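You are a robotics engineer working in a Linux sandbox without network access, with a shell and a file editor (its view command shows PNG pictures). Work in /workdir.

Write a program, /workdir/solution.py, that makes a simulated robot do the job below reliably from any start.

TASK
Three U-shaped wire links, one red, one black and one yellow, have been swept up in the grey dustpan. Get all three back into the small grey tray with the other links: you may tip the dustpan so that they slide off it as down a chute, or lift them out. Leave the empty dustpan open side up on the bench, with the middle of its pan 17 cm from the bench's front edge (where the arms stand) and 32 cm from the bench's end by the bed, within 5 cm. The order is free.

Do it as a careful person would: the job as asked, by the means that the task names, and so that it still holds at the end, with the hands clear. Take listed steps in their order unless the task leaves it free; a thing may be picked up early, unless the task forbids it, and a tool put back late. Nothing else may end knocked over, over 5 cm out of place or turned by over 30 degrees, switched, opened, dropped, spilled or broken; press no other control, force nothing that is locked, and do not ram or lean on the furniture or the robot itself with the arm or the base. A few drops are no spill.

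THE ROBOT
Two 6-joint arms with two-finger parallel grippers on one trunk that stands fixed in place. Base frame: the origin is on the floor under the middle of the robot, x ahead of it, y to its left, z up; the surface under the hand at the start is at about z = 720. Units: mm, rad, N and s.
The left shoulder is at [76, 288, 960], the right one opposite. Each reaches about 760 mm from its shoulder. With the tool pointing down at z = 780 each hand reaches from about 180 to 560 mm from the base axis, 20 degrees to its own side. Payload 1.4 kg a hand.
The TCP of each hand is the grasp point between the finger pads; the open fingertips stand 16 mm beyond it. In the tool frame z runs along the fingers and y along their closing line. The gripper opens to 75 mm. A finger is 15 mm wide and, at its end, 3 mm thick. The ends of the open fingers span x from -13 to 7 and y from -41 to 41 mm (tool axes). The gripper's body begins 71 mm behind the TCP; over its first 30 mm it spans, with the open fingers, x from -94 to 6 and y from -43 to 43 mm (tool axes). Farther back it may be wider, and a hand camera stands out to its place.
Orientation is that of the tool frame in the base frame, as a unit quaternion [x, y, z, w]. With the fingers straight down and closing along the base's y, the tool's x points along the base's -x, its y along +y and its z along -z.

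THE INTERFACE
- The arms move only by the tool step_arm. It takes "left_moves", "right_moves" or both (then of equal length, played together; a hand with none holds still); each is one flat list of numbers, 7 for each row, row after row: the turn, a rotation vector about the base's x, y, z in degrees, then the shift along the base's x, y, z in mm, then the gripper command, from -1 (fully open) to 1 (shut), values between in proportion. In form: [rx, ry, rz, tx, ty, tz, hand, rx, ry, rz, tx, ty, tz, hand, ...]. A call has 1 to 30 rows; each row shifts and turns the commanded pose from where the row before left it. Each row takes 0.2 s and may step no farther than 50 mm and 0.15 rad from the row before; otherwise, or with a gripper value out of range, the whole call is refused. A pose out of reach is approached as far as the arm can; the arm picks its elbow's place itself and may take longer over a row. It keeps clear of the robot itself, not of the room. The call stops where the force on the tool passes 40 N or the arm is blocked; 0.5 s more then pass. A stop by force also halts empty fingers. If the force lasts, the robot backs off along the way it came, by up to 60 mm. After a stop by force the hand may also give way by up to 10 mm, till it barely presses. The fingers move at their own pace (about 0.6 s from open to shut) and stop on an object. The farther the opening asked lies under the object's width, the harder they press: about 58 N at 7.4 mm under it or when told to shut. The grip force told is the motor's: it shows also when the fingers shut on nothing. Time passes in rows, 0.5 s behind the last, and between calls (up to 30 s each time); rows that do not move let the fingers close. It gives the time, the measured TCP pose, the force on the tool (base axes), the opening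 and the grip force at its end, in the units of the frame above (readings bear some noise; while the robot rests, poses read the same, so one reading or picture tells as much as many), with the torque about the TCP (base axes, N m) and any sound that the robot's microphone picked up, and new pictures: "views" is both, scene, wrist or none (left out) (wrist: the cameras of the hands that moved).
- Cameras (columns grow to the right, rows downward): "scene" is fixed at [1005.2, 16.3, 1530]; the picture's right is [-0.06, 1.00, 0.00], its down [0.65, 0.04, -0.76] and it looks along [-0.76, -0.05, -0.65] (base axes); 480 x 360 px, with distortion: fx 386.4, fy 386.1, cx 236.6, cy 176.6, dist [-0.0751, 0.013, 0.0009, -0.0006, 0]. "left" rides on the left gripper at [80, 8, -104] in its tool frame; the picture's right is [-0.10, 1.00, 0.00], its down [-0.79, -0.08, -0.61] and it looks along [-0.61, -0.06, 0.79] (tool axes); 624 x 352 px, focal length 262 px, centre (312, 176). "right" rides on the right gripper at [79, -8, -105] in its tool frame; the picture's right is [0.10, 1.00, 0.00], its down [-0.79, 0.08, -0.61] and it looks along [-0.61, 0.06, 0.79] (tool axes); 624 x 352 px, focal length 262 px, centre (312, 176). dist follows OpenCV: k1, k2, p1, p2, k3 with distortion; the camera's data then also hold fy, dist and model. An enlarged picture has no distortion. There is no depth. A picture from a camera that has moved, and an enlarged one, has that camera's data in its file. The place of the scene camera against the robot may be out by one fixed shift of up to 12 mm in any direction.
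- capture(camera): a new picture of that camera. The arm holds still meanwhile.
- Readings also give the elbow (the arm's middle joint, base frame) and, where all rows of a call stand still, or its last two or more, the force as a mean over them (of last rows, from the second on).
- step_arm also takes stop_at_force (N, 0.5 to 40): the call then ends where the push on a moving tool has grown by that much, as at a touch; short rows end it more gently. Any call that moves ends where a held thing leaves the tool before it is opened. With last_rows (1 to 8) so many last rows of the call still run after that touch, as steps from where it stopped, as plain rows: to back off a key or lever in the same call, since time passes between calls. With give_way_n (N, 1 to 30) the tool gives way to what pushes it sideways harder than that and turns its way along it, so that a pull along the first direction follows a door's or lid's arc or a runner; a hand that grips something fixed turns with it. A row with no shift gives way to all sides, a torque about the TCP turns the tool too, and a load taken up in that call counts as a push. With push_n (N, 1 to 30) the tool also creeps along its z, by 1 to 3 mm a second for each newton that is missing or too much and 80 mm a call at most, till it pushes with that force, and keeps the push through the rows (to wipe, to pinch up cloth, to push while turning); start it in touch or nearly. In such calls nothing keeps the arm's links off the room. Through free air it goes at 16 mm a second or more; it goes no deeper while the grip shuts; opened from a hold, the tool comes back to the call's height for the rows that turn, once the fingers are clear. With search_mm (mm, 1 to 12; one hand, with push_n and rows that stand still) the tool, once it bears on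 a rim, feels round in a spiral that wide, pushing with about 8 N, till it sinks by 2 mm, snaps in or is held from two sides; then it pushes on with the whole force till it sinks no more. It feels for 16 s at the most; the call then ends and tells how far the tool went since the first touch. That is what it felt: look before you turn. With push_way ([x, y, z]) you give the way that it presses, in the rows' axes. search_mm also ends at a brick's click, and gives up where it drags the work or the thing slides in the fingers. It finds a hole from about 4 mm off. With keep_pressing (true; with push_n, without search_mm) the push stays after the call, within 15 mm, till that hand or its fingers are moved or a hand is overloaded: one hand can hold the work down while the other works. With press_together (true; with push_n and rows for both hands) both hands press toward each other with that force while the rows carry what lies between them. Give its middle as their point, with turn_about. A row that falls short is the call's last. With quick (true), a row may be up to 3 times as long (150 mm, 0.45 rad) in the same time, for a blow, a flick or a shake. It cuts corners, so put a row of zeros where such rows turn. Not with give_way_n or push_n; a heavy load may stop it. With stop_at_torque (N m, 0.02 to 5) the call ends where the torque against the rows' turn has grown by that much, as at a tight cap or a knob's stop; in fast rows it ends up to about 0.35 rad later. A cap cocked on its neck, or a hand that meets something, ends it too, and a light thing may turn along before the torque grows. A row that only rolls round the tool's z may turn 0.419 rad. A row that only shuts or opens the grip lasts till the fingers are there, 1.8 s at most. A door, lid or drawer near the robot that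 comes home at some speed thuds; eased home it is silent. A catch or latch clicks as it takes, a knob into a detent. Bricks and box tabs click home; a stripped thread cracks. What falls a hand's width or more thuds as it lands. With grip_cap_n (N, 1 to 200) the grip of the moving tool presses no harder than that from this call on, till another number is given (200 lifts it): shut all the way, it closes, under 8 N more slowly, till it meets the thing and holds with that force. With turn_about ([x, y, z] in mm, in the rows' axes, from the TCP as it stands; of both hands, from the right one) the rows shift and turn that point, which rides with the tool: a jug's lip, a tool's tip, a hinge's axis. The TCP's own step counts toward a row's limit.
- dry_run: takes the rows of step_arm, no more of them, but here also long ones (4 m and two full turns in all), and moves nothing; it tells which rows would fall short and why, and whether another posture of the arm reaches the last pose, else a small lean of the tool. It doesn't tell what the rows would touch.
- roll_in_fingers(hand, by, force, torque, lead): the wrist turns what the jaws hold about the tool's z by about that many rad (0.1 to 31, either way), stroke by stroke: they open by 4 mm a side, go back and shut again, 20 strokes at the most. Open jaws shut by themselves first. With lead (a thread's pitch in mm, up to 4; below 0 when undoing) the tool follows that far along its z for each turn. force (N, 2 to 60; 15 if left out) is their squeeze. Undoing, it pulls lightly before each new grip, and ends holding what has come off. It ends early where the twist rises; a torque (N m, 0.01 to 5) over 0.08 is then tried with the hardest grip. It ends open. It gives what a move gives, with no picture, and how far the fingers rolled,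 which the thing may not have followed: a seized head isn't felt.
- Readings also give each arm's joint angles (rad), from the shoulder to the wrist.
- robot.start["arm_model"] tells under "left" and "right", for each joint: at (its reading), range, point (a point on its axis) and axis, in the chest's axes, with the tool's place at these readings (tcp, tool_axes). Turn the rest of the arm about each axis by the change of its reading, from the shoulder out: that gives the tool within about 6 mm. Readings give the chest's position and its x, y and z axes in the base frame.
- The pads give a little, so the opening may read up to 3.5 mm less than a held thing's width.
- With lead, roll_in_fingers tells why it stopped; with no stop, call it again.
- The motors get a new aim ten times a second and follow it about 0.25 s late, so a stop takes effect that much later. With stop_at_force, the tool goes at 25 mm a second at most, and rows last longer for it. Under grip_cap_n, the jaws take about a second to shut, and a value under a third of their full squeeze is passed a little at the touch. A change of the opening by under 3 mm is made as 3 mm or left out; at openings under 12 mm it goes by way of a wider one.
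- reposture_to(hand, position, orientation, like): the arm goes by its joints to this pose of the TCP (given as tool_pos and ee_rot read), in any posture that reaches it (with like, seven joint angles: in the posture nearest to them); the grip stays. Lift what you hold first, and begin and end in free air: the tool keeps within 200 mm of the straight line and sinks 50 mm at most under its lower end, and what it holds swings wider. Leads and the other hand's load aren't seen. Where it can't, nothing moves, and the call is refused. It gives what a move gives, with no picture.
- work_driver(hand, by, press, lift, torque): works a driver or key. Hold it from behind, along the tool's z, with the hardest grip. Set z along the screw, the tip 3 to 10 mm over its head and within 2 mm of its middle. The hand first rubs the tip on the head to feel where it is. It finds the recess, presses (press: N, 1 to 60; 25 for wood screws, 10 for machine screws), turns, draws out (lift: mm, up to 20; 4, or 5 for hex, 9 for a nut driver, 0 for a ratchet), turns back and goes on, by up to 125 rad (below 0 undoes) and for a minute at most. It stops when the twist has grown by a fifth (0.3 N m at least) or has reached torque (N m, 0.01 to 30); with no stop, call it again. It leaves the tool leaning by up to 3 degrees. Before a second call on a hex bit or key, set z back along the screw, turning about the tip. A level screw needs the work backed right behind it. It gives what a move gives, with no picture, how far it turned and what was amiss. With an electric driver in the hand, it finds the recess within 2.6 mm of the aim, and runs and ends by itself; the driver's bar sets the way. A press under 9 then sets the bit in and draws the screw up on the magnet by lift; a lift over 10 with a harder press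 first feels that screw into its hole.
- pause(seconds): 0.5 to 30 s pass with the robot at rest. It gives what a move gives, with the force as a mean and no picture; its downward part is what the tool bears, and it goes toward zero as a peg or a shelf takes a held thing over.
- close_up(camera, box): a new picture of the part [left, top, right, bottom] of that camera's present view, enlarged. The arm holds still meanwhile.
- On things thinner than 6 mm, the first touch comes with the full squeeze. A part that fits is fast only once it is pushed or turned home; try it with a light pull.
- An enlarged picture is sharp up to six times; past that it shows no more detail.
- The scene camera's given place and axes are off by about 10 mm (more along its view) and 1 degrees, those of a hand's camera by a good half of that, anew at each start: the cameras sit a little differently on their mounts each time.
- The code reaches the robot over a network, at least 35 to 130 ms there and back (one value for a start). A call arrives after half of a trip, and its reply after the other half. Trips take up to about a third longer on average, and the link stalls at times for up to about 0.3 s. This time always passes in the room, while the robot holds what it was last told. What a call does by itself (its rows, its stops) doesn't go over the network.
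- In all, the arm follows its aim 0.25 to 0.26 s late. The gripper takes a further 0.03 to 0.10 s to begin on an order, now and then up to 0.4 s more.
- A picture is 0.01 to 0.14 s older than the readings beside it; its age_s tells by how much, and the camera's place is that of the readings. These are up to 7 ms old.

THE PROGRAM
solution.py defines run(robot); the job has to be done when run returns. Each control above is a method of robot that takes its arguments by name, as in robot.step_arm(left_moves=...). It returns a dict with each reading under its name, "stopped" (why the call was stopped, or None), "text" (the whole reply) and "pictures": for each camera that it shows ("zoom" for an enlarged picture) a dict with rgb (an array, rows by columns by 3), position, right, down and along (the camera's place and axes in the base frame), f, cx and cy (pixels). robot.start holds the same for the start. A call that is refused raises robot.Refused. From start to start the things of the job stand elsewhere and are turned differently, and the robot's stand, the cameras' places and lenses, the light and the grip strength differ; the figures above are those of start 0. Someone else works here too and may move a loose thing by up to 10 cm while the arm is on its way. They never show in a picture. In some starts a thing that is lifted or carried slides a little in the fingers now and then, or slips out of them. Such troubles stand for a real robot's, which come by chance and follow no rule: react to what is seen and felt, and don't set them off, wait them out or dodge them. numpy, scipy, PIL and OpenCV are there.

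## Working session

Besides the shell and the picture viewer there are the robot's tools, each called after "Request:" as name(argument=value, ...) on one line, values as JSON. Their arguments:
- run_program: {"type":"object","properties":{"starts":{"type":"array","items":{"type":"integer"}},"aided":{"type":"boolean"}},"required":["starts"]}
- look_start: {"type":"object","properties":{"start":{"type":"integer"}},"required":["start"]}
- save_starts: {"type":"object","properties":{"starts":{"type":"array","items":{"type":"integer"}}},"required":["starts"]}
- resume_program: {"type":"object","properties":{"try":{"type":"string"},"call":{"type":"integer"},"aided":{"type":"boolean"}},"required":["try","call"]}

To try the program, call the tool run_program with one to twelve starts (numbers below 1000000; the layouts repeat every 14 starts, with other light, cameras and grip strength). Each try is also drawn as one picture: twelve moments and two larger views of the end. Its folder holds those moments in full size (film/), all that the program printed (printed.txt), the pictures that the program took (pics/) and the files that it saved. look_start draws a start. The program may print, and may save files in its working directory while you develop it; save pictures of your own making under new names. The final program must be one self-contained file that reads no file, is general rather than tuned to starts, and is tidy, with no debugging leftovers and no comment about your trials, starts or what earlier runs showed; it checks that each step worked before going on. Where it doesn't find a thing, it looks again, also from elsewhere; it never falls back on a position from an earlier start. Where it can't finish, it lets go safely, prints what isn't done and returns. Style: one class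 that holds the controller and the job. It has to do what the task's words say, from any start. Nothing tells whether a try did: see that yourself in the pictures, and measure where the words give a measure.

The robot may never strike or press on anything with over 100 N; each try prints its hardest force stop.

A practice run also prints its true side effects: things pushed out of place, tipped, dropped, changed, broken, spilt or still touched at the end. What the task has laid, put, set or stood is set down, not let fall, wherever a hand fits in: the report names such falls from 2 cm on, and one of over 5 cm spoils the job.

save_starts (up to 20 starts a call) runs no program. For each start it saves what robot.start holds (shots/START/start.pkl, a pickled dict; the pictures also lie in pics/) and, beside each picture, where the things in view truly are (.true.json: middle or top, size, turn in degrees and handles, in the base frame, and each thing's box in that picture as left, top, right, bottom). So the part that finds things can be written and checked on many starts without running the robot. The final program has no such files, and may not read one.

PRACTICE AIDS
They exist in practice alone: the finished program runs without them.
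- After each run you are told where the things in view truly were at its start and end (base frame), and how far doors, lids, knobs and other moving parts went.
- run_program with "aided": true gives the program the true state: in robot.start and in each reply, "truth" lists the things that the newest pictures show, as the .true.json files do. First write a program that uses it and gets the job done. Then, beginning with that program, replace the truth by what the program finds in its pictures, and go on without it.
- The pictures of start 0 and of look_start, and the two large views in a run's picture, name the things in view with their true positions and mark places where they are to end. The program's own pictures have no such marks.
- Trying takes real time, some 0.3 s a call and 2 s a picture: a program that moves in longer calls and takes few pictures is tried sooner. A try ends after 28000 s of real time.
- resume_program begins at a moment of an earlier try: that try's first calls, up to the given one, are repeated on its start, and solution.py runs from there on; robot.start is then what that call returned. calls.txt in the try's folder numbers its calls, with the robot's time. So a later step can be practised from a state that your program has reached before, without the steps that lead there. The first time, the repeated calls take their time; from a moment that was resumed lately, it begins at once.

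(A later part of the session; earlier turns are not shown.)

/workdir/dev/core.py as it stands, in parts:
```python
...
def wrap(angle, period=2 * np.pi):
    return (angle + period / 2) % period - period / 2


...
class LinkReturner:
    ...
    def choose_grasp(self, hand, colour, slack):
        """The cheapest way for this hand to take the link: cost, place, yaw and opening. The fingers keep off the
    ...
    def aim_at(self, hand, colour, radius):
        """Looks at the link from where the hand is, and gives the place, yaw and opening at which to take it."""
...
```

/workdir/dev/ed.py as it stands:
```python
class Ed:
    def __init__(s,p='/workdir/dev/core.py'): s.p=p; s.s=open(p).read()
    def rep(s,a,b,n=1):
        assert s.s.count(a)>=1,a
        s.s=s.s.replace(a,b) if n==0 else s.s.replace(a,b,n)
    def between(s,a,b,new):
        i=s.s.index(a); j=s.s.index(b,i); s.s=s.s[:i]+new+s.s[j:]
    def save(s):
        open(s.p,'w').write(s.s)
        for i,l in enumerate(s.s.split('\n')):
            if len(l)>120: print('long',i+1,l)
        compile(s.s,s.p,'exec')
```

```bash
cd /workdir; sed -n 790,1143p dev/core.py
```

```text
    def sight_link(self, colour, view, place, radius, least):
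        """Looks for a link round a place in a hand's view, and notes where it lies. A link that lies on another
        level than that place is measured anew."""
        for _ in range(2):
            z = self.level(place)[2]
            place, score = self.match_link(view, colour, place, radius)
            if score < least:
                return False
            if abs(self.level(place)[2] - z) < 1:
                break
        self.note_link(colour, view, place)
        return True

    def nearest_thing(self, place):
        return min(self.things, key=lambda kind: np.linalg.norm(self.things[kind][:2] - place[:2]))

    def level(self, place):
        """The point under a place on whatever lies there."""
        point = np.r_[place[:2], BENCH_Z]
        on_pan = to_thing(self.things["pan"], point)
        if in_pan(on_pan):
            return point + UP * np.interp(on_pan[0], *PAN_PROFILE)
        return point + UP * FLOOR * in_tray(to_thing(self.things["tray"], point))

    def is_home(self, colour):
        if self.links[colour] is None or colour in self.perches:
            return False
        ends = to_base(self.links[colour], [[14, 0, 0], [-14, 0, 0]])
        return in_tray(to_thing(self.things["tray"], ends)).all()

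    # ---- Planning

    def walls(self):
        """Points on top of the walls of pan and tray and of the handle."""
        pan = [strung(pan_rim(1)[::-1] + pan_rim(-1))]
        pan += [strung([[PAN["back"], y, 60], [-232, y, 64]]) for y in (-10, 10)]
        pan += [strung([[PAN["back"] + 14, s * PAN["side"], PAN["high"]] for s in (-1, 1)])]
        rim = [[x * (TRAY["end"] - 1), y * (TRAY["side"] - 1), TRAY["high"]]
               for x, y in ((1, 1), (-1, 1), (-1, -1), (1, -1), (1, 1))]
        return np.r_[to_base(self.things["pan"], np.concatenate(pan)), to_base(self.things["tray"], strung(rim))]

    def clutter(self, colour):
        """Points on the links that the fingers should keep off while they handle this one."""
        shape = np.c_[np.r_[LINK, [[-16, 5], [-16, -5]]], np.full(len(LINK) + 2, FLOOR + 3)]
        others = [to_base(link, shape) for name, link in self.links.items() if name != colour and link is not None]
        return np.concatenate([to_base(self.things["tray"], self.contents), *others])

    def choose_grasp(self, hand, colour, slack):
        """The cheapest way for this hand to take the link: cost, place, yaw and opening. The fingers keep off the
        walls, the farther the more often they have failed."""
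        link, walls, clutter, options = self.links[colour], self.walls(), self.clutter(colour), []
        wanted = 7 + min(self.failures[colour, hand], 3)
        for swing, play, slide, flip in product(SWINGS, PLAYS, SLIDES, (0, np.pi)):
            cos, sin, yaw = np.cos(swing), np.sin(swing), link[2] + swing + flip
            place, gap = self.level(to_base(link, [(3 + slide) * cos, slide * sin, 0])), 15 + 18 * abs(sin) + play
            to_walls, to_links = (finger_room(points, place[None], yaw, gap)[0] for points in (walls, clutter))
            cost = SWINGS[swing] + PLAYS[play] + SLIDES[slide] + self.strain(hand, place, yaw, slack)
            cost += max(0, wanted - to_walls) ** 2 + 2 * max(0, 5 - to_links) if to_walls > -2 else np.inf
            options.append((cost, place, yaw, gap))
        return min(options, key=lambda option: option[0])

    def spots(self, kind, colour):
        """Places and yaws at which a link may be set down, with their costs: in the tray, which is filled from its far
        side, or for the other hand in the pan or on the bench before its lip. A cramped spot costs more, as does one
        near the bench's edge."""
        if kind == "tray":
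            local, gap = lattice(np.arange(-60, 61, 5), np.arange(-35, 36, 5)), DROP_GAP
        else:
            local, gap = lattice(np.r_[-50:41:10, 140:201:10], np.arange(-70, 71, 10)), PICK_GAP
        gap = max([gap] + [self.release_gap(hand) for hand in HANDS if self.opening[hand] == 0])
        places = np.array([self.level(place) for place in to_base(self.things[kind], local.reshape(-1, 3))])
        extra = (places[:, 0].max() - places[:, 0]) / 12 if kind == "tray" else 8.0 * (places[:, 2] == BENCH_Z)
        if self.corner is not None:
            extra += np.maximum(25 - to_thing(self.corner, places)[:, 0], 0) / 4
        yaws = np.radians(np.arange(0, 360, 15))
        to_walls, to_links = (np.array([finger_room(points, places, yaw, gap, LINK_LENGTH) for yaw in yaws])
                              for points in (self.walls(), self.clutter(colour)))
        cost = extra + (np.maximum(14 - to_walls, 0) ** 2 + np.maximum(11 - to_links, 0) ** 2) / 10
        cost = np.where(to_walls > 1, cost, np.inf)
        return np.tile(places, (len(yaws), 1)), np.repeat(yaws, len(places)), cost.ravel()

    def choose_spot(self, hand, colour, kind, slack, spots=None):
        """The cheapest spot for this hand: cost, place and yaw."""
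        places, yaws, cost = spots or self.spots(kind, colour)
        cost = cost + self.strain(hand, places, yaws, slack)
        cost += np.linalg.norm(places - self.level(self.links[colour]), axis=1) / 100
        cost += np.abs(wrap(yaws - self.links[colour][2], np.pi)) / 3
        if kind == "pan":
            other = OTHER[hand]
            cost += np.minimum(self.strain(other, places, yaws, -8), self.strain(other, places, yaws + np.pi, -8))
        best = cost.argmin()
        return cost[best], places[best], yaws[best]

    def choose_transfer(self, colour):
        """Which hand takes the link, and whether to the tray or to the pan for the other hand; None if neither can."""
        spots = {kind: self.spots(kind, colour) for kind in self.things}
        for slack in (0.0, 14.0):
            options = []
            for hand in HANDS:
                take = self.choose_grasp(hand, colour, slack)[0] + 4 * self.failures[colour, hand]
                direct, relay, onward = (self.choose_spot(who, colour, kind, slack, spots[kind])[0]
                                         for who, kind in ((hand, "tray"), (hand, "pan"), (OTHER[hand], "tray")))
                options += [(take + direct, hand, "tray"), (take + relay + onward + 6, hand, "pan")]
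            cost, hand, kind = min(options)
            if np.isfinite(cost):
                return hand, kind
        return None

    def route(self, start, goal):
        """The lowest way between two places, straight or over the pan's lip: its corners and its height."""
        walls, pan = self.walls(), self.things["pan"]
        ways = [[start, goal]] + [[start, to_base(pan, [x, y, 0]), goal] for x in (60, 110) for y in (-60, 0, 60)]
        options = []
        for way in ways:
            line = strung(np.array(way)[:, :2])
            near = np.linalg.norm(walls[:, None, :2] - line, axis=2).min(1) < 32
            z = walls[near, 2].max(initial=BENCH_Z + FLOOR) + 14
            options.append((max(z, BENCH_Z + TRAY["high"] + 14) + len(line) / 20, z, way[1:]))
        _, z, way = min(options, key=lambda option: option[0])
        return way, z

    # ---- The job

    def fly(self, hand, place, yaw):
        """Goes to a low place; where walls stand in the way, it goes over them and straight down."""
        start = self.tip(hand)[0]
        line, walls = strung([start, place]), self.walls()
        near = np.linalg.norm(walls[:, None, :2] - line[:, :2], axis=2) < 45
        if (near & (walls[:, None, 2] + 8 > line[:, 2])).any():
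            z = walls[near.any(1), 2].max() + 14
            if start[2] < z:
                self.rise(hand, z)
            self.move(hand, np.r_[place[:2], z], yaw)
        self.move(hand, place, yaw, step=20)

    def aim_at(self, hand, colour, radius):
        """Looks at the link from where the hand is, and gives the place, yaw and opening at which to take it."""
        view, _ = self.locate(hand, self.nearest_thing(self.links[colour]))
        if not self.sight_link(colour, view, self.links[colour], radius, LIKELY):
            raise Setback(f"the {hand} hand doesn't see the {colour} link")
        cost, *grasp = self.choose_grasp(hand, colour, 18)
        if not np.isfinite(cost):
            raise Setback(f"the {colour} link is out of the {hand} hand's reach")
        return grasp

    def pick(self, hand, colour):
        """Takes the link from above, looking from two heights on the way down. Gives the place and yaw of the grasp."""
        self.calibrate(hand)
        _, place, yaw, self.opening[hand] = self.choose_grasp(hand, colour, 14)
        self.move(hand, self.nearest_reached(hand, place + 105 * UP, yaw), yaw, step=32)
        place, yaw, self.opening[hand] = self.aim_at(hand, colour, 130)
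        for _ in range(4):
            self.fly(hand, place + 30 * UP, yaw)
            before = yaw
            place, yaw, self.opening[hand] = self.aim_at(hand, colour, 60)
            if np.linalg.norm((self.tip(hand)[0] - place)[:2]) < 14 and abs(wrap(yaw - before)) < 0.7:
                break
        else:
            raise Setback(f"the {hand} hand doesn't come to rest over the {colour} link")
        self.settle(hand, place + 12 * UP, yaw)
        span = upright(yaw)[:, 1] * (self.opening[hand] / 2 + 2)
        lean = (self.level(place + span) - self.level(place - span))[2] / (self.opening[hand] + 4)
        for press in (2, 6, 10):
            self.move(hand, place - press * UP, yaw, step=5, touching=True, lean=lean)
            if self.tip(hand)[0][2] > place[2] - press + 3:
                break
        self.grip(hand, 0.0, 16.0)
        if not 7 < self.gap(hand) < 37:
            raise Setback(f"the {hand} hand has missed the {colour} link")
        return place, yaw

    def carry(self, hand, colour, place, yaw):
        """Carries the link, no higher than it must, to above a place."""
        start = self.tip(hand)[0]
        way, z = self.route(start, place)
        z = max(z, min(start[2], BENCH_Z + TRAY["high"] + 14))
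        try:
            if z > start[2] + 4:
                self.rise(hand, z, step=8)
            for corner in way[:-1]:
                self.move(hand, np.r_[corner[:2], z], step=18)
            self.move(hand, np.r_[place[:2], z], yaw, step=18)
        finally:
            self.check_hold(hand, colour)

    def check_hold(self, hand, colour):
        tip, turn = self.tip(hand)
        self.links[colour] = np.r_[tip[:2], np.arctan2(turn[1, 0], turn[0, 0])]
        if self.gap(hand) < 6:
            self.rim_checks[colour] = 3
            raise Setback(f"the {colour} link has slipped out of the {hand} hand")

    def find_spot(self, hand, colour, kind):
        """Carries the link over the tray or the pan, checks where that stands, and gives a free place and a yaw."""
        found = False
        for attempt in range(5):
            cost, place, yaw = self.choose_spot(hand, colour, kind, 14)
            if not np.isfinite(cost):
                raise Setback(f"the {hand} hand reaches no free spot in the {kind}")
            if found:
                return place, yaw
            if attempt % 2:
                place = self.nearest_reached(hand, self.level(self.things[kind]), yaw)
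            self.carry(hand, colour, place, yaw)
            before = self.things[kind]
            found = self.locate(hand, kind)[1] and self.things[kind] is before
        raise Setback(f"the {hand} hand doesn't see the {kind}")

    def set_down(self, hand, colour, place, yaw):
        """Lets the link go just over the floor, or just over other links where the fingers have no room between."""
        if np.linalg.norm((self.tip(hand)[0] - place)[:2]) > 25:
            self.carry(hand, colour, place, yaw)
        self.settle(hand, np.r_[place[:2], self.tip(hand)[0][2]], yaw, within=3.5)
        cramped = finger_room(self.clutter(colour), place[None], yaw, self.release_gap(hand), LINK_LENGTH)[0] < 2
        self.move(hand, place + (10 if cramped else 5) * UP, yaw, step=8, touching=True)
        self.check_hold(hand, colour)
        self.grip(hand, self.release_gap(hand))

    def transfer(self, hand, colour, kind):
        """Takes a link to the tray, or to a spot for the other hand. If that fails, it is put back where it lay."""
        print(f"The {hand} hand takes the {colour} link " + ("to the tray." if kind == "tray" else "to the other."))
        self.failures[colour, hand] += 1
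        origin = self.pick(hand, colour)
        self.failures[colour, hand] -= 1
        self.rim_checks[colour] = 0
        try:
            spot = self.find_spot(hand, colour, kind)
        except Setback:
            if self.gap(hand) > 6:
                self.failures[colour, hand] += 1
                self.set_down(hand, colour, *origin)
            raise
        self.set_down(hand, colour, *spot)

    def hover(self, hand, kind, place, yaw, heights):
        """Comes down over a place by the pan or the tray, and checks at each height that this hasn't been moved.
        Gives the last view."""
        before = self.things[kind]
        for height in heights:
            self.move(hand, self.nearest_reached(hand, place + height * UP, yaw), yaw, step=32)
            view, found = self.locate(hand, kind)
            if not found or self.things[kind] is not before:
                self.forget_fix(hand)
                raise Setback(f"the {kind} isn't where it was seen")
        self.settle(hand, place + heights[-1] * UP, yaw, within=4)
        return view

    def tip_in(self, colour):
        """Looks whether a link rests on the tray's rim, and if so pushes it in with fingers that stop at the wall."""
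        self.rim_checks[colour] -= 1
        tray, point = self.things["tray"], self.perches[colour]
        beyond = np.abs(point[:2]) - [TRAY["end"], TRAY["side"]]
        outward = np.sign(point[beyond.argmax()]) * rot(tray[2] * UP)[:, beyond.argmax()]
        perch = to_base(tray, point)
        start, end = (perch + (distance - beyond.max()) * outward - 7 * UP for distance in (28, 5))
        cost, hand, yaw = min((self.strain(hand, start, yaw, 14), hand, yaw) for hand in HANDS
                              for yaw in np.arctan2(outward[1], outward[0]) + np.array([-0.5, 0.5]) * np.pi)
        if not np.isfinite(cost):
            raise Setback(f"no hand reaches the {colour} link at the tray's rim")
        self.calibrate(hand)
        self.opening[hand] = 0.0
        view = self.hover(hand, "tray", start, yaw, (90, 30))
        link, score = find_link(view, colour, perch, 10, self.things["pan"], np.empty((0, 2)))
        if score < LIKELY or np.linalg.norm(link[:2] - perch[:2]) > 11:
            self.rim_checks[colour] = 0
            return
        print(f"The {hand} hand pushes the {colour} link off the rim into the tray.")
        self.settle(hand, start, yaw)
        self.move(hand, end, yaw, step=4, touching=True)
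        self.move(hand, start, yaw)

    def pan_goal(self):
        """Where the pan is to stand, square to the bench."""
        yaw = self.things["pan"][2]
        return np.r_[to_base(self.corner, [*GOAL, 0])[:2], yaw - wrap(yaw - self.corner[2], np.pi / 2)]

    def pan_is_home(self):
        if self.corner is None or self.things["pan"] is None:
            return False
        return np.linalg.norm((self.pan_goal() - self.things["pan"])[:2]) < 15

    def move_pan(self):
        """Takes the dustpan by its handle and carries it, just off the bench, to its place."""
        def grasp(pose, flip):
            return to_base(pose, HANDLE["hold"] - TIP[2] * UP), pose[2] + flip

        print("The dustpan goes to its place.")
        ends = self.things["pan"], self.pan_goal()
        cost, hand, flip = min((sum(self.strain(hand, *grasp(pose, flip), 14) for pose in ends) + flip, hand, flip)
                               for hand in HANDS for flip in (0, np.pi))
        if not np.isfinite(cost):
            raise Setback("no hand reaches the dustpan's handle")
        self.calibrate(hand)
        self.opening[hand] = HANDLE_GAP
        place, yaw = grasp(self.things["pan"], flip)
        self.hover(hand, "pan", place, yaw, (100, 42))
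        self.settle(hand, place, yaw, within=3.5, step=12)
        self.grip(hand, 0.0, 35.0)
        if not 16 < self.gap(hand) < 30:
            raise Setback(f"the {hand} hand has missed the dustpan's handle")
        goal, yaw = grasp(self.pan_goal(), flip)
        try:
            self.move(hand, place + 7 * UP, step=5, touching=True)
            self.move(hand, goal + 7 * UP, yaw, step=12, touching=True)
        finally:
            if self.gap(hand) > 10:
                self.move(hand, np.r_[self.tip(hand)[0][:2], goal[2]], step=5, touching=True)
            self.grip(hand, HANDLE_GAP)

    def left_to_do(self):
        undone = [f"the {colour} link isn't " + ("found" if self.links[colour] is None else "in the tray")
                  for colour in COLOURS if not self.is_home(colour)]
        return undone + ["the dustpan isn't in its place"] * (not self.pan_is_home())

    def next_step(self):
        """Does the next thing that can be done, if any is left. The pan comes last, unless the links that are left
        can't be had where it stands."""
        misses = {colour: sum(self.failures[colour, hand] for hand in HANDS) for colour in COLOURS}
        away = [colour for colour in COLOURS
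                if self.links[colour] is not None and not self.is_home(colour) and colour not in self.perches]
        pan_waits = self.corner is not None and not self.pan_is_home()
        for colour in sorted(away, key=misses.get):
            if not (pan_waits and misses[colour] > 2) and (plan := self.choose_transfer(colour)):
                self.transfer(plan[0], colour, plan[1])
                return True
        if pan_waits:
            self.move_pan()
            return True
        if self.perches:
            self.tip_in(min(self.perches))
            return True
        return any(self.links[colour] is None and self.searches[colour] < 2 for colour in COLOURS)

    def withdraw(self):
        """Takes both hands clear, the lower one first."""
        for hand in sorted(HANDS, key=lambda hand: self.tip(hand)[0][2]):
            self.park(hand)

    def run(self):
        for rounds_left in range(ROUNDS, -1, -1):
            try:
                self.withdraw()
                self.survey()
                if not rounds_left or not self.next_step():
                    break
            except (Setback, self.robot.Refused) as setback:
                print(f"Setback: {setback}.")
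        undone = self.left_to_do()
        print("Not done: " + "; ".join(undone) + "." if undone else
              "Done: the three links lie in the tray and the dustpan stands in its place.")


def run(robot):
    LinkReturner(robot).run()
```

```bash
cd /workdir; cat runs/024_start32/printed.txt | head -40; echo; grep -n -i -E "setback|link" runs/024_start32/out.txt | head -60; cat dev/hook.py
```

```text
Done: the three links lie in the tray and the dustpan stands in its place.
 calls 178 time 375.4

8: find_link(<view>, yellow, [355.8 -121.0 723.5], 125, [355.8 -121.0 1.574], <(428, 2)>) -> ([303.8 -139.0 1.566], 0.97) #5
9: find_link(<view>, yellow, [282.7 208.4 723.5], 90, [355.8 -121.0 1.574], <(428, 2)>) -> ([343.7 232.4 0.212], 0.14) #5
10: find_link(<view>, black, [355.8 -121.0 723.5], 125, [355.8 -121.0 1.574], <(429, 2)>) -> ([354.8 -118.0 1.586], 0.84) #5
11: find_link(<view>, black, [282.7 208.4 723.5], 90, [355.8 -121.0 1.574], <(429, 2)>) -> ([313.7 193.4 5.592], 0.33) #5
12: find_link(<view>, red, [355.8 -121.0 723.5], 125, [355.8 -121.0 1.574], <(430, 2)>) -> ([404.8 -139.0 1.560], 0.97) #5
13: find_link(<view>, red, [282.7 208.4 723.5], 90, [355.8 -121.0 1.574], <(430, 2)>) -> ([343.7 232.4 0.174], 0.34) #5
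15:The right hand takes the yellow link to the other.
23: find_link(<view>, yellow, [303.8 -139.0 723.5], 130, [355.8 -121.0 1.574], <(430, 2)>) -> ([305.8 -137.0 1.577], 0.97) #11
27: find_link(<view>, yellow, [305.8 -137.0 723.5], 60, [355.8 -121.0 1.574], <(430, 2)>) -> ([305.8 -138.0 1.581], 0.97) #13
52: find_link(<view>, yellow, [356.8 -121.2 723.5], 125, [356.8 -121.2 1.572], <(430, 2)>) -> ([283.8 -86.2 1.582], 0.96) #29
53: find_link(<view>, yellow, [282.7 208.3 723.5], 90, [356.8 -121.2 1.572], <(430, 2)>) -> ([343.7 232.3 0.209], 0.14) #29
54: find_link(<view>, black, [356.8 -121.2 723.5], 125, [356.8 -121.2 1.572], <(430, 2)>) -> ([354.8 -118.2 1.570], 0.84) #29
55: find_link(<view>, black, [282.7 208.3 723.5], 90, [356.8 -121.2 1.572], <(430, 2)>) -> ([368.7 226.3 3.949], 0.33) #29
56: find_link(<view>, red, [356.8 -121.2 723.5], 125, [356.8 -121.2 1.572], <(430, 2)>) -> ([405.8 -139.2 1.579], 0.97) #29
57: find_link(<view>, red, [282.7 208.3 723.5], 90, [356.8 -121.2 1.572], <(430, 2)>) -> ([344.7 232.3 0.173], 0.34) #29
59:The left hand takes the yellow link to the tray.
68: find_link(<view>, yellow, [283.8 -86.2 723.5], 130, [356.8 -121.2 1.572], <(430, 2)>) -> ([285.8 -87.2 1.583], 0.96) #36
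72: find_link(<view>, yellow, [285.8 -87.2 723.5], 60, [356.8 -121.2 1.572], <(430, 2)>) -> ([285.8 -87.2 1.577], 0.94) #38
97: find_link(<view>, yellow, [356.6 -121.3 723.5], 125, [356.6 -121.3 1.573], <(430, 2)>) -> ([405.6 -149.3 1.571], 0.12) #54
98: find_link(<view>, yellow, [282.7 208.4 723.5], 90, [356.6 -121.3 1.573], <(430, 2)>) -> ([299.7 239.4 1.588], 0.96) #54
99: find_link(<view>, black, [356.6 -121.3 723.5], 125, [356.6 -121.3 1.573], <(430, 2)>) -> ([354.6 -118.3 1.572], 0.83) #54
100: find_link(<view>, black, [282.7 208.4 723.5], 90, [356.6 -121.3 1.573], <(430, 2)>) -> ([302.7 249.4 4.832], 0.34) #54
101: find_link(<view>, red, [356.6 -121.3 723.5], 125, [356.6 -121.3 1.573], <(430, 2)>) -> ([405.6 -139.3 1.578], 0.97) #54
102: find_link(<view>, red, [282.7 208.4 723.5], 90, [356.6 -121.3 1.573], <(430, 2)>) -> ([344.7 235.4 6.026], 0.34) #54
104:The right hand takes the black link to the other.
110: find_link(<view>, black, [354.6 -118.3 723.5], 130, [356.6 -121.3 1.573], <(430, 2)>) -> ([355.6 -117.3 1.581], 0.74) #56
114: find_link(<view>, black, [355.6 -117.3 723.5], 60, [356.6 -121.3 1.573], <(430, 2)>) -> ([355.6 -117.3 1.581], 0.77) #58
139: find_link(<view>, yellow, [356.7 -122.5 723.5], 125, [356.7 -122.5 1.573], <(430, 2)>) -> ([283.7 -90.5 0.785], 0.17) #74
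140: find_link(<view>, yellow, [282.7 208.4 723.5], 90, [356.7 -122.5 1.573], <(430, 2)>) -> ([299.7 239.4 1.586], 0.96) #74
141: find_link(<view>, black, [356.7 -122.5 723.5], 125, [356.7 -122.5 1.573], <(430, 2)>) -> ([291.7 -81.5 0.760], 0.75) #74
142: find_link(<view>, black, [282.7 208.4 723.5], 90, [356.7 -122.5 1.573], <(430, 2)>) -> ([302.7 249.4 4.832], 0.34) #74
143: find_link(<view>, red, [356.7 -122.5 723.5], 125, [356.7 -122.5 1.573], <(430, 2)>) -> ([405.7 -139.5 1.571], 0.97) #74
144: find_link(<view>, red, [282.7 208.4 723.5], 90, [356.7 -122.5 1.573], <(430, 2)>) -> ([344.7 232.4 0.184], 0.34) #74
146:The left hand takes the black link to the tray.
152: find_link(<view>, black, [291.7 -81.5 723.5], 130, [356.7 -122.5 1.573], <(430, 2)>) -> ([292.7 -81.5 0.751], 0.75) #77
156: find_link(<view>, black, [292.7 -81.5 723.5], 60, [356.7 -122.5 1.573], <(430, 2)>) -> ([291.7 -81.5 0.749], 0.71) #79
160: find_link(<view>, black, [291.7 -81.5 723.5], 60, [356.7 -122.5 1.573], <(430, 2)>) -> ([294.7 -80.5 0.774], 0.79) #82
164: find_link(<view>, black, [294.7 -80.5 723.5], 60, [356.7 -122.5 1.573], <(430, 2)>) -> ([292.7 -82.5 0.765], 0.70) #85
168: find_link(<view>, black, [292.7 -82.5 723.5], 60, [356.7 -122.5 1.573], <(430, 2)>) -> ([294.7 -80.5 0.776], 0.77) #88
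169:Setback: the left hand doesn't come to rest over the black link.
178: find_link(<view>, yellow, [356.6 -122.5 723.5], 125, [356.6 -122.5 1.573], <(430, 2)>) -> ([283.6 -90.5 0.809], 0.17) #94
179: find_link(<view>, yellow, [282.7 208.3 723.5], 90, [356.6 -122.5 1.573], <(430, 2)>) -> ([299.7 239.3 1.584], 0.97) #94
180: find_link(<view>, black, [356.6 -122.5 723.5], 125, [356.6 -122.5 1.573], <(430, 2)>) -> ([291.6 -81.5 0.768], 0.75) #94
181: find_link(<view>, black, [282.7 208.3 723.5], 90, [356.6 -122.5 1.573], <(430, 2)>) -> ([302.7 249.3 4.820], 0.34) #94
182: find_link(<view>, red, [356.6 -122.5 723.5], 125, [356.6 -122.5 1.573], <(430, 2)>) -> ([405.6 -139.5 1.572], 0.98) #94
183: find_link(<view>, red, [282.7 208.3 723.5], 90, [356.6 -122.5 1.573], <(430, 2)>) -> ([343.7 232.3 0.169], 0.34) #94
185:The right hand takes the red link to the other.
191: find_link(<view>, red, [405.6 -139.5 723.5], 130, [356.6 -122.5 1.573], <(430, 2)>) -> ([406.6 -138.5 1.578], 0.94) #96
195: find_link(<view>, red, [406.6 -138.5 723.5], 60, [356.6 -122.5 1.573], <(430, 2)>) -> ([405.6 -138.5 1.569], 0.96) #98
219: find_link(<view>, yellow, [357.8 -123.7 723.5], 125, [357.8 -123.7 1.572], <(430, 2)>) -> ([333.8 -93.7 0.813], 0.19) #113
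220: find_link(<view>, yellow, [282.7 208.3 723.5], 90, [357.8 -123.7 1.572], <(430, 2)>) -> ([299.7 239.3 1.585], 0.96) #113
221: find_link(<view>, black, [357.8 -123.7 723.5], 125, [357.8 -123.7 1.572], <(430, 2)>) -> ([292.8 -82.7 0.753], 0.77) #113
222: find_link(<view>, black, [282.7 208.3 723.5], 90, [357.8 -123.7 1.572], <(430, 2)>) -> ([302.7 249.3 4.827], 0.34) #113
223: find_link(<view>, red, [357.8 -123.7 723.5], 125, [357.8 -123.7 1.572], <(430, 2)>) -> ([341.8 -84.7 0.785], 0.96) #113
224: find_link(<view>, red, [282.7 208.3 723.5], 90, [357.8 -123.7 1.572], <(430, 2)>) -> ([344.7 235.3 6.024], 0.34) #113
226:The left hand takes the red link to the tray.
232: find_link(<view>, red, [341.8 -84.7 723.5], 130, [357.8 -123.7 1.572], <(430, 2)>) -> ([343.8 -83.7 0.778], 0.97) #115
236: find_link(<view>, red, [343.8 -83.7 723.5], 60, [357.8 -123.7 1.572], <(430, 2)>) -> ([343.8 -83.7 0.777], 0.97) #117
261: find_link(<view>, yellow, [357.8 -123.9 723.5], 125, [357.8 -123.9 1.572], <(430, 2)>) -> ([284.8 -91.9 0.789], 0.18) #134
262: find_link(<view>, yellow, [282.7 208.3 723.5], 90, [357.8 -123.9 1.572], <(430, 2)>) -> ([299.7 239.3 1.585], 0.97) #134


# ---------------- development logging ----------------
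import pickle as _pickle, sys as _sys, traceback as _tb, time as _time


def run(robot):
    np.set_printoptions(suppress=True, linewidth=220, precision=1)
    real = _sys.stdout
    _sys.stdout = open('out.txt', 'w', buffering=1)
    G = globals()
    LOG = []
    depth = [0]
    ncall = [0]

    class Proxy:
        start, Refused = robot.start, robot.Refused

        def __getattr__(self, name):
            f = getattr(robot, name)

            def call(**k):
                r = f(**k)
                ncall[0] += 1
                if r.get('stopped') or 'sound' in r.get('text', '') or 'reach' in r.get('text', ''):
                    print('   !!', ncall[0], r.get('stopped'), [l for l in r['text'].split('\n') if 'sound' in l or 'reach' in l])
                LOG.append(('call', ncall[0], name, k, r))
                return r
            return call

    def short(x):
        if isinstance(x, dict):
            if 'rgb' in x: return '<view>'
            return '{' + ', '.join(f'{k}: {short(v)}' for k, v in x.items()) + '}'
        if isinstance(x, (tuple, list)): return '(' + ', '.join(short(v) for v in x) + ')'
        if isinstance(x, np.ndarray):
            if x.size > 12: return f'<{x.shape}>'
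            return '[' + ' '.join(f'{v:.3f}' if abs(v) < 7 else f'{v:.1f}' for v in x.ravel()) + ']'
        if isinstance(x, (float, np.floating)): return f'{x:.2f}'
        if callable(x): return 'fn'
        return str(x)

    def trace(owner, name, method, after=None, enter=False):
        f = getattr(owner, name) if method else owner[name]

        def g(*a, **k):
            shown = a[1:] if method else a
            if enter: print(' ' * depth[0] + f'> {name}{short(shown)} #{ncall[0]}')
            depth[0] += 1
            t = _time.process_time()
            try:
                r = f(*a, **k)
            finally:
                depth[0] -= 1
            t = _time.process_time() - t
            print(' ' * depth[0] + f'{name}{short(shown)} -> {short(r)}' + (' ' + after(*a, **k) if after else '') + f' #{ncall[0]}' + (f' cpu {t:.1f}' if t > 1 else ''))
            return r
        if method: setattr(owner, name, g)
        else: owner[name] = g

    def quiet(name, keep):
        f = G[name]

        def g(*a, **k):
            r = f(*a, **k)
            LOG.append((name, ncall[0], keep(*a, **k), r))
            return r
        G[name] = g

    packed = {}

    def pack(v):
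        key = id(v['rgb'])
        if key not in packed or packed[key][0] is not v['rgb']:
            packed[key] = v['rgb'], np.clip(v['rgb'], 0, 255).astype(np.uint8), np.packbits(v['usable'] > 0.99)
        return dict(v, rgb=packed[key][1], usable=packed[key][2])
    quiet('best_fit', lambda v, kind, poses, *a: (pack(v), kind, poses, a))
    quiet('find_link', lambda v, c, m, r, *a, **k: (pack(v), c, m, r))
    quiet('find_corner', lambda v: (pack(v),))
    f0 = G['best_fit']

    def bf(view, kind, poses, *a):
        r = f0(view, kind, poses, *a)
        print(' ' * depth[0] + f'fit {kind} {short(r)}')
        return r
    G['best_fit'] = bf
    trace(G, 'find_link', False)
    C = LinkReturner
    hs = lambda s, h, *a, **k: f"shift {short(s.shift[h])} twist {np.degrees(rotvec(s.twist[h]))}"
    trace(C, 'locate', True, hs)
    trace(C, 'calibrate', True, lambda s, h: short(s.mount[h]))
    trace(C, 'move', True, lambda s, h, p, *a, **k: f"err {s.tip(h)[0] - p} F {np.array(s.state[h + '_contact_force'])} gap {s.gap(h)} t {s.state['time']}")
    trace(C, 'grip', True, lambda s, h, *a, **k: f"gap {s.gap(h)} force {s.state[h + '_grasp_force']}")
    trace(C, 'survey', True, lambda s: f"{short(s.things)} {short(s.links)} corner {short(s.corner)} contents {len(s.contents)} perches {short(s.perches)}", True)
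    for n in ('pick', 'find_spot', 'set_down', 'move_pan', 'tip_in', 'search_by_hand', 'look_from_above'):
        if hasattr(C, n): trace(C, n, True, None, True)
    job = None
    try:
        job = C(Proxy())
        job.run()
    except Exception:
        _tb.print_exc(file=_sys.stdout)
    finally:
        _sys.stdout.close()
        _sys.stdout = real
        _pickle.dump((robot.start, LOG), open('log.pkl', 'wb'))
        print(''.join(l for l in open('out.txt') if l.startswith(('Done', 'Not done', 'Traceback')))[-500:], 'calls', ncall[0], 'time', job.state['time'] if job else None)
```

```bash
cd /workdir; cat runs/024_start33/printed.txt | head -40; ls runs/024_start33; cat dev/chk.py
```

```text
Not done: the black link isn't found.
 calls 169 time 396.6
calls.txt
film
film.png
log.pkl
out.txt
pics
printed.txt
solution.py
import sys,glob,re
for r in sorted(glob.glob('/workdir/runs/'+sys.argv[1]),key=lambda r:int(r.split('start')[-1])):
    t=open(r+'/out.txt').read()
    print(r.split('/')[-1],'|',' / '.join(l.strip()[:110] for l in t.split('\n') if l.startswith(('Setback','Not done','Traceback')) or '!!' in l or '> search' in l or '> look' in l), 'DONE' if '\nDone' in t else 'FAIL')
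```

```bash
cd /workdir; sed -n 144,176p runs/024_start32/out.txt | cut -c1-260
```

```text
 find_link(<view>, red, [282.7 208.4 723.5], 90, [356.7 -122.5 1.573], <(430, 2)>) -> ([344.7 232.4 0.184], 0.34) #74
survey() -> None {pan: [356.7 -122.5 1.573], tray: [282.7 208.4 0.891]} {yellow: [299.7 239.4 1.586], black: [291.7 -81.5 0.760], red: [405.7 -139.5 1.571]} corner [168.5 -581.4 0.000] contents 642 perches {} #74 cpu 3.7
The left hand takes the black link to the tray.
> pick(left, black) #74
 calibrate(left) -> None [-6.201 4.035 3.460] #74
 move(left, [293.8 -79.5 828.5], 3.90) -> None err [0.1 1.  0.4] F [-2.8  6.5 -0.8] gap 36.3 t 145.5 #76
  fit pan {pose: [347.7 -121.2 1.571], change: [0.000 -0.011 -1.217], share: 1.00, merit: 116.51, spread: [1.462 1.346 0.005 0.011 0.011 1.024]}
 locate(left, pan) -> (<view>, True) shift [11.4 -6.247 0.016] twist [ 0.6 -0.9 -0.6] #77
 find_link(<view>, black, [291.7 -81.5 723.5], 130, [356.7 -122.5 1.573], <(430, 2)>) -> ([292.7 -81.5 0.751], 0.75) #77
 move(left, [294.8 -79.5 753.5], 3.89) -> None err [ 1.1 -0.4 -0.4] F [ 1.1 -1.5  1.6] gap 36.3 t 148.8 #78
  fit pan {pose: [356.0 -123.5 1.572], change: [0.000 -0.001 -0.757], share: 0.97, merit: 66.84, spread: [0.687 0.388 0.005 0.006 0.012 0.649]}
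 locate(left, pan) -> (<view>, True) shift [12.1 -5.346 -0.740] twist [ 0.7 -1.  -0.5] #79
 find_link(<view>, black, [292.7 -81.5 723.5], 60, [356.7 -122.5 1.573], <(430, 2)>) -> ([291.7 -81.5 0.749], 0.71) #79
 move(left, [293.8 -79.5 753.5], 0.75) -> None err [-1.2  1.7 -3.6] F [-2.2  3.1 -0.6] gap 36.3 t 160.1 #81
  fit pan {pose: [364.5 -119.0 1.595], change: [-0.000 0.001 -0.624], share: 1.00, merit: 62.42, spread: [0.879 1.540 0.009 0.032 0.015 4.734]}
 locate(left, pan) -> (<view>, True) shift [5.199 -7.3 -1.364] twist [ 0.6 -0.9 -1.8] #82
 find_link(<view>, black, [291.7 -81.5 723.5], 60, [356.7 -122.5 1.573], <(430, 2)>) -> ([294.7 -80.5 0.774], 0.79) #82
 move(left, [296.8 -78.4 753.5], 3.92) -> None err [-1.3  0.2 -3.2] F [ 2.7 -5.  -1.8] gap 36.3 t 171.2 #84
  fit pan {pose: [347.6 -125.6 1.548], change: [-0.001 0.021 0.393], share: 1.00, merit: 57.14, spread: [0.882 0.541 0.006 0.010 0.021 1.084]}
 locate(left, pan) -> (<view>, True) shift [13.1 -5.479 -0.971] twist [ 0.5  0.2 -0.5] #85
 find_link(<view>, black, [294.7 -80.5 723.5], 60, [356.7 -122.5 1.573], <(430, 2)>) -> ([292.7 -82.5 0.765], 0.70) #85
 move(left, [294.8 -80.5 753.5], 0.77) -> None err [-0.3  0.9 -1.1] F [-0.6  0.7  0. ] gap 36.3 t 182.4 #87
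  fit pan {pose: [363.0 -121.1 1.589], change: [0.007 -0.015 -1.063], share: 1.00, merit: 62.54, spread: [0.785 1.075 0.009 0.011 0.014 1.852]}
 locate(left, pan) -> (<view>, True) shift [7.5 -5.870 -2.034] twist [ 1.  -0.6 -1.4] #88
 find_link(<view>, black, [292.7 -82.5 723.5], 60, [356.7 -122.5 1.573], <(430, 2)>) -> ([294.7 -80.5 0.776], 0.77) #88
Setback: the left hand doesn't come to rest over the black link.
move(left, [289.0 -80.1 765.0]) -> None err [-0.3  0.5 -0.1] F [ 0.2  0.1 -2.3] gap 36.3 t 184.7 #89
move(left, [282.1 -68.7 815.0]) -> None err [-0.   1.5 -1.9] F [ 2.  -4.4 -0.2] gap 36.3 t 186.2 #90
move(left, [275.0 320.0 960.0], 0.00) -> None err [-1.   0.2  2.4] F [ 0.9 -0.7 -1.5] gap 36.3 t 192.4 #91
> survey() #91
 fit pan {pose: [363.7 -118.5 1.572], change: [0.000 -0.000 -12.6], share: 1.00, merit: 239.49, spread: [2.008 1.106 0.006 0.000 0.000 3.396]}
 fit pan {pose: [363.7 -118.6 1.573], change: [0.000 -0.000 -12.2], share: 1.00, merit: 239.68, spread: [0.729 0.402 0.002 0.000 0.000 1.249]}
 fit tray {pose: [287.6 206.7 0.892], change: [-0.000 -0.000 -9.2], share: 1.00, merit: 96.67, spread: [4.071 1.142 0.020 0.000 0.000 5.938]}
```

```bash
cd /workdir/dev; cp core.py core_v4.py; python3 - <<'EOF'
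from ed import Ed
e=Ed()
e.rep('''    def choose_grasp(self, hand, colour, slack):
        """The cheapest way for this hand to take the link: cost, place, yaw and opening. The fingers keep off the
        walls, the farther the more often they have failed."""''','''    def choose_grasp(self, hand, colour, slack, facing=None):
        """The cheapest way for this hand to take the link: cost, place, yaw and opening. The fingers keep off the
        walls, the farther the more often they have failed. A hand that is already facing one way is loath to turn."""''')
e.rep('''            options.append((cost, place, yaw, gap))
''','''            cost += 0 if facing is None else 3 * abs(wrap(yaw - facing))
            options.append((cost, place, yaw, gap))
''')
e.rep('''    def aim_at(self, hand, colour, radius):''','''    def aim_at(self, hand, colour, radius, facing):''')
e.rep('''self.choose_grasp(hand, colour, 18)''','''self.choose_grasp(hand, colour, 18, facing)''')
e.rep('''self.aim_at(hand, colour, 130)''','''self.aim_at(hand, colour, 130, yaw)''')
e.rep('''self.aim_at(hand, colour, 60)''','''self.aim_at(hand, colour, 60, yaw)''')
e.save()
EOF
cd /workdir; cp dev/core.py solution.py; python3 -c "import solution"; python3 -m pyflakes solution.py 2>&1 | head; diff dev/core_v4.py solution.py; rm -rf __pycache__
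```

```text
python3.13: No module named pyflakes
837c837
<     def choose_grasp(self, hand, colour, slack):
---
>     def choose_grasp(self, hand, colour, slack, facing=None):
839c839
<         walls, the farther the more often they have failed."""
---
>         walls, the farther the more often they have failed. A hand that is already facing one way is loath to turn."""
847a848
>             cost += 0 if facing is None else 3 * abs(wrap(yaw - facing))
925c926
<     def aim_at(self, hand, colour, radius):
---
>     def aim_at(self, hand, colour, radius, facing):
930c931
<         cost, *grasp = self.choose_grasp(hand, colour, 18)
---
>         cost, *grasp = self.choose_grasp(hand, colour, 18, facing)
940c941
<         place, yaw, self.opening[hand] = self.aim_at(hand, colour, 130)
---
>         place, yaw, self.opening[hand] = self.aim_at(hand, colour, 130, yaw)
944c945
<             place, yaw, self.opening[hand] = self.aim_at(hand, colour, 60)
---
>             place, yaw, self.opening[hand] = self.aim_at(hand, colour, 60, yaw)
```

Request:
run_program(starts=[36,37,38,39,40,41,42,43,44,45,46,47], aided=false)

```text
start 36: the program ran to its end; ended at 70 s after 34 calls; force stops 0; side effects: none; picture: runs/025_start36/film.png
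truly, at the start (base frame, mm): narrow red wire link middle [450.0, -73.0, 725.0], turned -90.0 degrees; grey link tray middle [329.0, 199.0, 731.0], turned 47.0 degrees; narrow black wire link middle [400.0, -54.0, 725.0], turned -90.0 degrees; narrow yellow wire link middle [350.0, -73.0, 725.0], turned -90.0 degrees; dustpan middle [400.0, -118.0, 752.0], turned 90.0 degrees; bench front top [350.0, 50.0, 720.0], turned -90.0 degrees; wide white wire link middle [322.0, 143.0, 725.0], turned 127.0 degrees; wide grey wire link middle [357.0, 182.0, 725.0], turned 149.0 degrees; wide orange wire link middle [392.0, 221.0, 725.0], turned 172.0 degrees; charging cable plug middle [508.0, 212.0, 723.0], turned -78.0 degrees; 8 cm straight yellow wire middle [620.0, -185.0, 732.0]; breaker lever middle [638.0, 101.0, 779.0], turned to -22.0 degrees (shut -22.0, open 22.0); 8 cm gently bent dark blue wire middle [664.0, -181.0, 731.0]; large cross-head screwdriver middle [722.0, -334.0, 733.0], turned 2.0 degrees; green rocker switch middle [650.0, 9.0, 765.0], turned to -8.0 degrees (shut -8.0, open 8.0); combination pliers middle [712.0, -230.0, 737.0], turned -7.0 degrees
truly, at the end (base frame, mm): narrow red wire link middle [454.0, -74.0, 725.0], turned -90.0 degrees; grey link tray middle [329.0, 199.0, 731.0], turned 47.0 degrees; narrow black wire link middle [404.0, -54.0, 725.0], turned -90.0 degrees; narrow yellow wire link middle [354.0, 251.0, 725.0], turned 49.0 degrees; dustpan middle [404.0, -118.0, 752.0], turned 90.0 degrees; bench front top [350.0, 50.0, 720.0], turned -90.0 degrees; wide white wire link middle [322.0, 143.0, 725.0], turned 126.0 degrees; wide grey wire link middle [357.0, 182.0, 725.0], turned 149.0 degrees; green rocker switch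 middle [650.0, 9.0, 765.0], turned to -8.0 degrees (shut -8.0, open 8.0); right bench drawer middle [443.0, -179.0, 618.0], slid to 0.0 (shut 0.0, open 340.0); wide orange wire link middle [392.0, 221.0, 725.0], turned 172.0 degrees; 8 cm straight yellow wire middle [620.0, -185.0, 732.0]; charging cable plug middle [508.0, 212.0, 723.0], turned -78.0 degrees; yellow feed lead middle [676.0, 114.0, 780.0]; 8 cm gently bent dark blue wire middle [664.0, -181.0, 731.0]; wiring practice board middle [706.0, 33.0, 776.0], turned -83.0 degrees
truly, parts that move: breaker lever turns from -22 (shut) to 22 (open) degrees: -22 at the start, -22 to -22 on the way, -22 at the end; green rocker switch turns from -8 (shut) to 8 (open) degrees: -8 at the start, -8 to -8 on the way, -8 at the end; long-nose pliers handle turns from 0 (shut) to 32 (open) degrees: 4 at the start, 4 to 4 on the way, 4 at the end; right bench drawer slides from 0 (shut) to 340 (open) mm: 0 at the start, 0 to 0 on the way, 0 at the end
The left hand takes the yellow link to the tray.
The left hand takes the black link to the tray.
Setback: the left hand can't reach [411. -12. 839.].
Setback: the left hand can't reach [411. -12. 839.].
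Setback: the left hand can't reach [411. -12. 839.].
Setback: the left hand can't reach [411. -12. 839.].
Setback: the left hand can't reach [411. -12. 839.].
Setback: the left hand can't reach [411. -12. 839.].
Setback: the left hand can't reach [411. -12. 839.].
Setback: the left hand can't reach [411. -12. 839.].
Setback: the left hand can't reach [411. -12. 839.].
Setback: the left hand can't reach [411. -12. 839.].
Setback: the left hand can't reach [411. -12. 839.].
Setback: the left hand can't reach [411. -12. 839.].
Setback: the left hand can't reach [411. -12. 839.].
Setback: the left hand can't reach [411. -12. 839.].
Setback: the left hand can't reach [411. -12. 839.].
Setback: the left hand can't reach [411. -12. 839.].
Setback: the left hand can't reach [411. -12. 839.].
Setback: the left hand can't reach [411. -12. 839.].
Setback: the left hand can't reach [411. -12. 839.].
Setback: the left hand can't reach [411. -12. 839.].
Setback: the left hand can't reach [411. -12. 839.].
Setback: the left hand can't reach [411. -12. 839.].
Setback: the left hand can't reach [411. -12. 839.].
Setback: the left hand can't reach [411. -12. 839.].
Setback: the left hand can't reach [411. -12. 839.].
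Setback: the left hand can't reach [411. -12. 839.].
Setback: the left hand can't reach [411. -12. 839.].
Setback: the left hand can't reach [411. -12. 839.].
Setback: the left hand can't reach [411. -12. 839.].
Setback: the left hand can't reach [411. -12. 839.].
Not done: the black link isn't in the tray; the red link isn't in the tray; the dustpan isn't in its place.

start 37: the program ran to its end; ended at 251 s after 133 calls; force stops 0; side effects: none; picture: runs/025_start37/film.png
truly, at the start (base frame, mm): narrow red wire link middle [450.0, -74.0, 725.0], turned -90.0 degrees; grey link tray middle [313.0, 254.0, 731.0], turned 110.0 degrees; narrow black wire link middle [400.0, -54.0, 725.0], turned -90.0 degrees; narrow yellow wire link middle [350.0, -74.0, 725.0], turned -90.0 degrees; dustpan middle [400.0, -118.0, 752.0], turned 90.0 degrees; bench front top [350.0, 50.0, 720.0], turned -90.0 degrees; wide white wire link middle [360.0, 222.0, 725.0], turned -171.0 degrees; wide grey wire link middle [341.0, 271.0, 725.0], turned -148.0 degrees; charging cable plug middle [508.0, 211.0, 723.0], turned -78.0 degrees; wide orange wire link middle [322.0, 320.0, 725.0], turned -125.0 degrees; breaker lever middle [638.0, 101.0, 779.0], turned to -22.0 degrees (shut -22.0, open 22.0); green rocker switch middle [650.0, 9.0, 765.0], turned to -8.0 degrees (shut -8.0, open 8.0); yellow feed lead middle [676.0, 113.0, 780.0]; red switch lead middle [658.0, 38.0, 752.0]; white charging cable middle [501.0, 399.0, 749.0]; long-nose pliers middle [680.0, 198.0, 737.0], turned -8.0 degrees
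truly, at the end (base frame, mm): narrow red wire link middle [279.0, 295.0, 725.0], turned -75.0 degrees; grey link tray middle [313.0, 254.0, 731.0], turned 110.0 degrees; narrow black wire link middle [294.0, 254.0, 725.0], turned 30.0 degrees; narrow yellow wire link middle [312.0, 206.0, 725.0], turned -75.0 degrees; dustpan middle [380.0, -239.0, 752.0], turned 92.0 degrees; bench front top [350.0, 50.0, 720.0], turned -90.0 degrees; wide orange wire link middle [322.0, 320.0, 725.0], turned -125.0 degrees; wide grey wire link middle [341.0, 271.0, 725.0], turned -148.0 degrees; wide white wire link middle [360.0, 222.0, 725.0], turned -171.0 degrees; white charging cable middle [501.0, 399.0, 749.0]; charging cable plug middle [508.0, 211.0, 723.0], turned -78.0 degrees; white charger middle [540.0, 519.0, 771.0], turned -77.0 degrees; empty blister pack middle [603.0, 392.0, 725.0], turned -28.0 degrees; 8 cm straight yellow wire middle [620.0, -185.0, 732.0]; breaker lever middle [638.0, 101.0, 779.0], turned to -22.0 degrees (shut -22.0, open 22.0); power strip middle [528.0, 572.0, 735.0], turned -77.0 degrees
truly, parts that move: breaker lever turns from -22 (shut) to 22 (open) degrees: -22 at the start, -22 to -22 on the way, -22 at the end; green rocker switch turns from -8 (shut) to 8 (open) degrees: -8 at the start, -8 to -8 on the way, -8 at the end; left bench drawer slides from 0 (shut) to 340 (open) mm: 0 at the start, 0 to 0 on the way, 0 at the end; right bench drawer slides from 0 (shut) to 340 (open) mm: 0 at the start, 0 to 0 on the way, 0 at the end; long-nose pliers handle turns from 0 (shut) to 32 (open) degrees: 4 at the start, 4 to 4 on the way, 4 at the end; combination pliers handle turns from 0 (shut) to 32 (open) degrees: 0 at the start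, 0 to 0 on the way, 0 at the end
The left hand takes the yellow link to the tray.
The right hand takes the black link to the other.
The left hand takes the black link to the tray.
The right hand takes the red link to the other.
The left hand takes the red link to the tray.
The dustpan goes to its place.
Done: the three links lie in the tray and the dustpan stands in its place.

start 38: the program ran to its end; ended at 177 s after 87 calls; force stops 0; side effects: none; picture: runs/025_start38/film.png
truly, at the start (base frame, mm): narrow red wire link middle [450.0, -123.0, 725.0], turned -90.0 degrees; grey link tray middle [282.0, 112.0, 731.0], turned 178.0 degrees; narrow black wire link middle [400.0, -104.0, 725.0], turned -90.0 degrees; narrow yellow wire link middle [350.0, -123.0, 725.0], turned -90.0 degrees; dustpan middle [400.0, -168.0, 752.0], turned 90.0 degrees; bench front top [350.0, 0.0, 720.0], turned -90.0 degrees; wide grey wire link middle [277.0, 145.0, 725.0], turned -80.0 degrees; wide orange wire link middle [224.0, 145.0, 725.0], turned -57.0 degrees; wide white wire link middle [329.0, 143.0, 725.0], turned -103.0 degrees; charging cable plug middle [508.0, 162.0, 723.0], turned -78.0 degrees; right bench drawer middle [443.0, -229.0, 618.0], slid to 0.0 (shut 0.0, open 340.0); 8 cm straight yellow wire middle [620.0, -235.0, 732.0]; breaker lever middle [638.0, 51.0, 779.0], turned to -22.0 degrees (shut -22.0, open 22.0); 8 cm gently bent dark blue wire middle [664.0, -231.0, 731.0]; green rocker switch middle [650.0, -41.0, 765.0], turned to -8.0 degrees (shut -8.0, open 8.0); red switch lead middle [658.0, -12.0, 752.0]
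truly, at the end (base frame, mm): narrow red wire link middle [239.0, 82.0, 725.0], turned -92.0 degrees; grey link tray middle [282.0, 112.0, 731.0], turned 178.0 degrees; narrow black wire link middle [282.0, 96.0, 725.0], turned 165.0 degrees; narrow yellow wire link middle [329.0, 84.0, 725.0], turned -15.0 degrees; dustpan middle [392.0, -285.0, 752.0], turned 90.0 degrees; bench front top [350.0, 0.0, 720.0], turned -90.0 degrees; wide grey wire link middle [277.0, 145.0, 725.0], turned -80.0 degrees; wide orange wire link middle [225.0, 146.0, 725.0], turned -57.0 degrees; wide white wire link middle [330.0, 143.0, 725.0], turned -103.0 degrees; white charging cable middle [501.0, 349.0, 749.0]; white charger middle [540.0, 469.0, 771.0], turned -77.0 degrees; black lamp cord middle [346.0, 601.0, 738.0]; charging cable plug middle [508.0, 162.0, 723.0], turned -78.0 degrees; pink plastic scrap middle [558.0, 418.0, 722.0], turned -30.0 degrees; power strip middle [528.0, 522.0, 735.0], turned -77.0 degrees; right bench drawer middle [443.0, -229.0, 618.0], slid to 0.0 (shut 0.0, open 340.0)
truly, parts that move: right bench drawer slides from 0 (shut) to 340 (open) mm: 0 at the start, 0 to 0 on the way, 0 at the end; breaker lever turns from -22 (shut) to 22 (open) degrees: -22 at the start, -22 to -22 on the way, -22 at the end; green rocker switch turns from -8 (shut) to 8 (open) degrees: -8 at the start, -8 to -8 on the way, -8 at the end; combination pliers handle turns from 0 (shut) to 32 (open) degrees: 0 at the start, 0 to 0 on the way, 0 at the end
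The right hand takes the yellow link to the tray.
The right hand takes the black link to the tray.
The right hand takes the red link to the tray.
The dustpan goes to its place.
Done: the three links lie in the tray and the dustpan stands in its place.

start 39: the program ran to its end; ended at 205 s after 109 calls; force stops 0; side effects: none; picture: runs/025_start39/film.png
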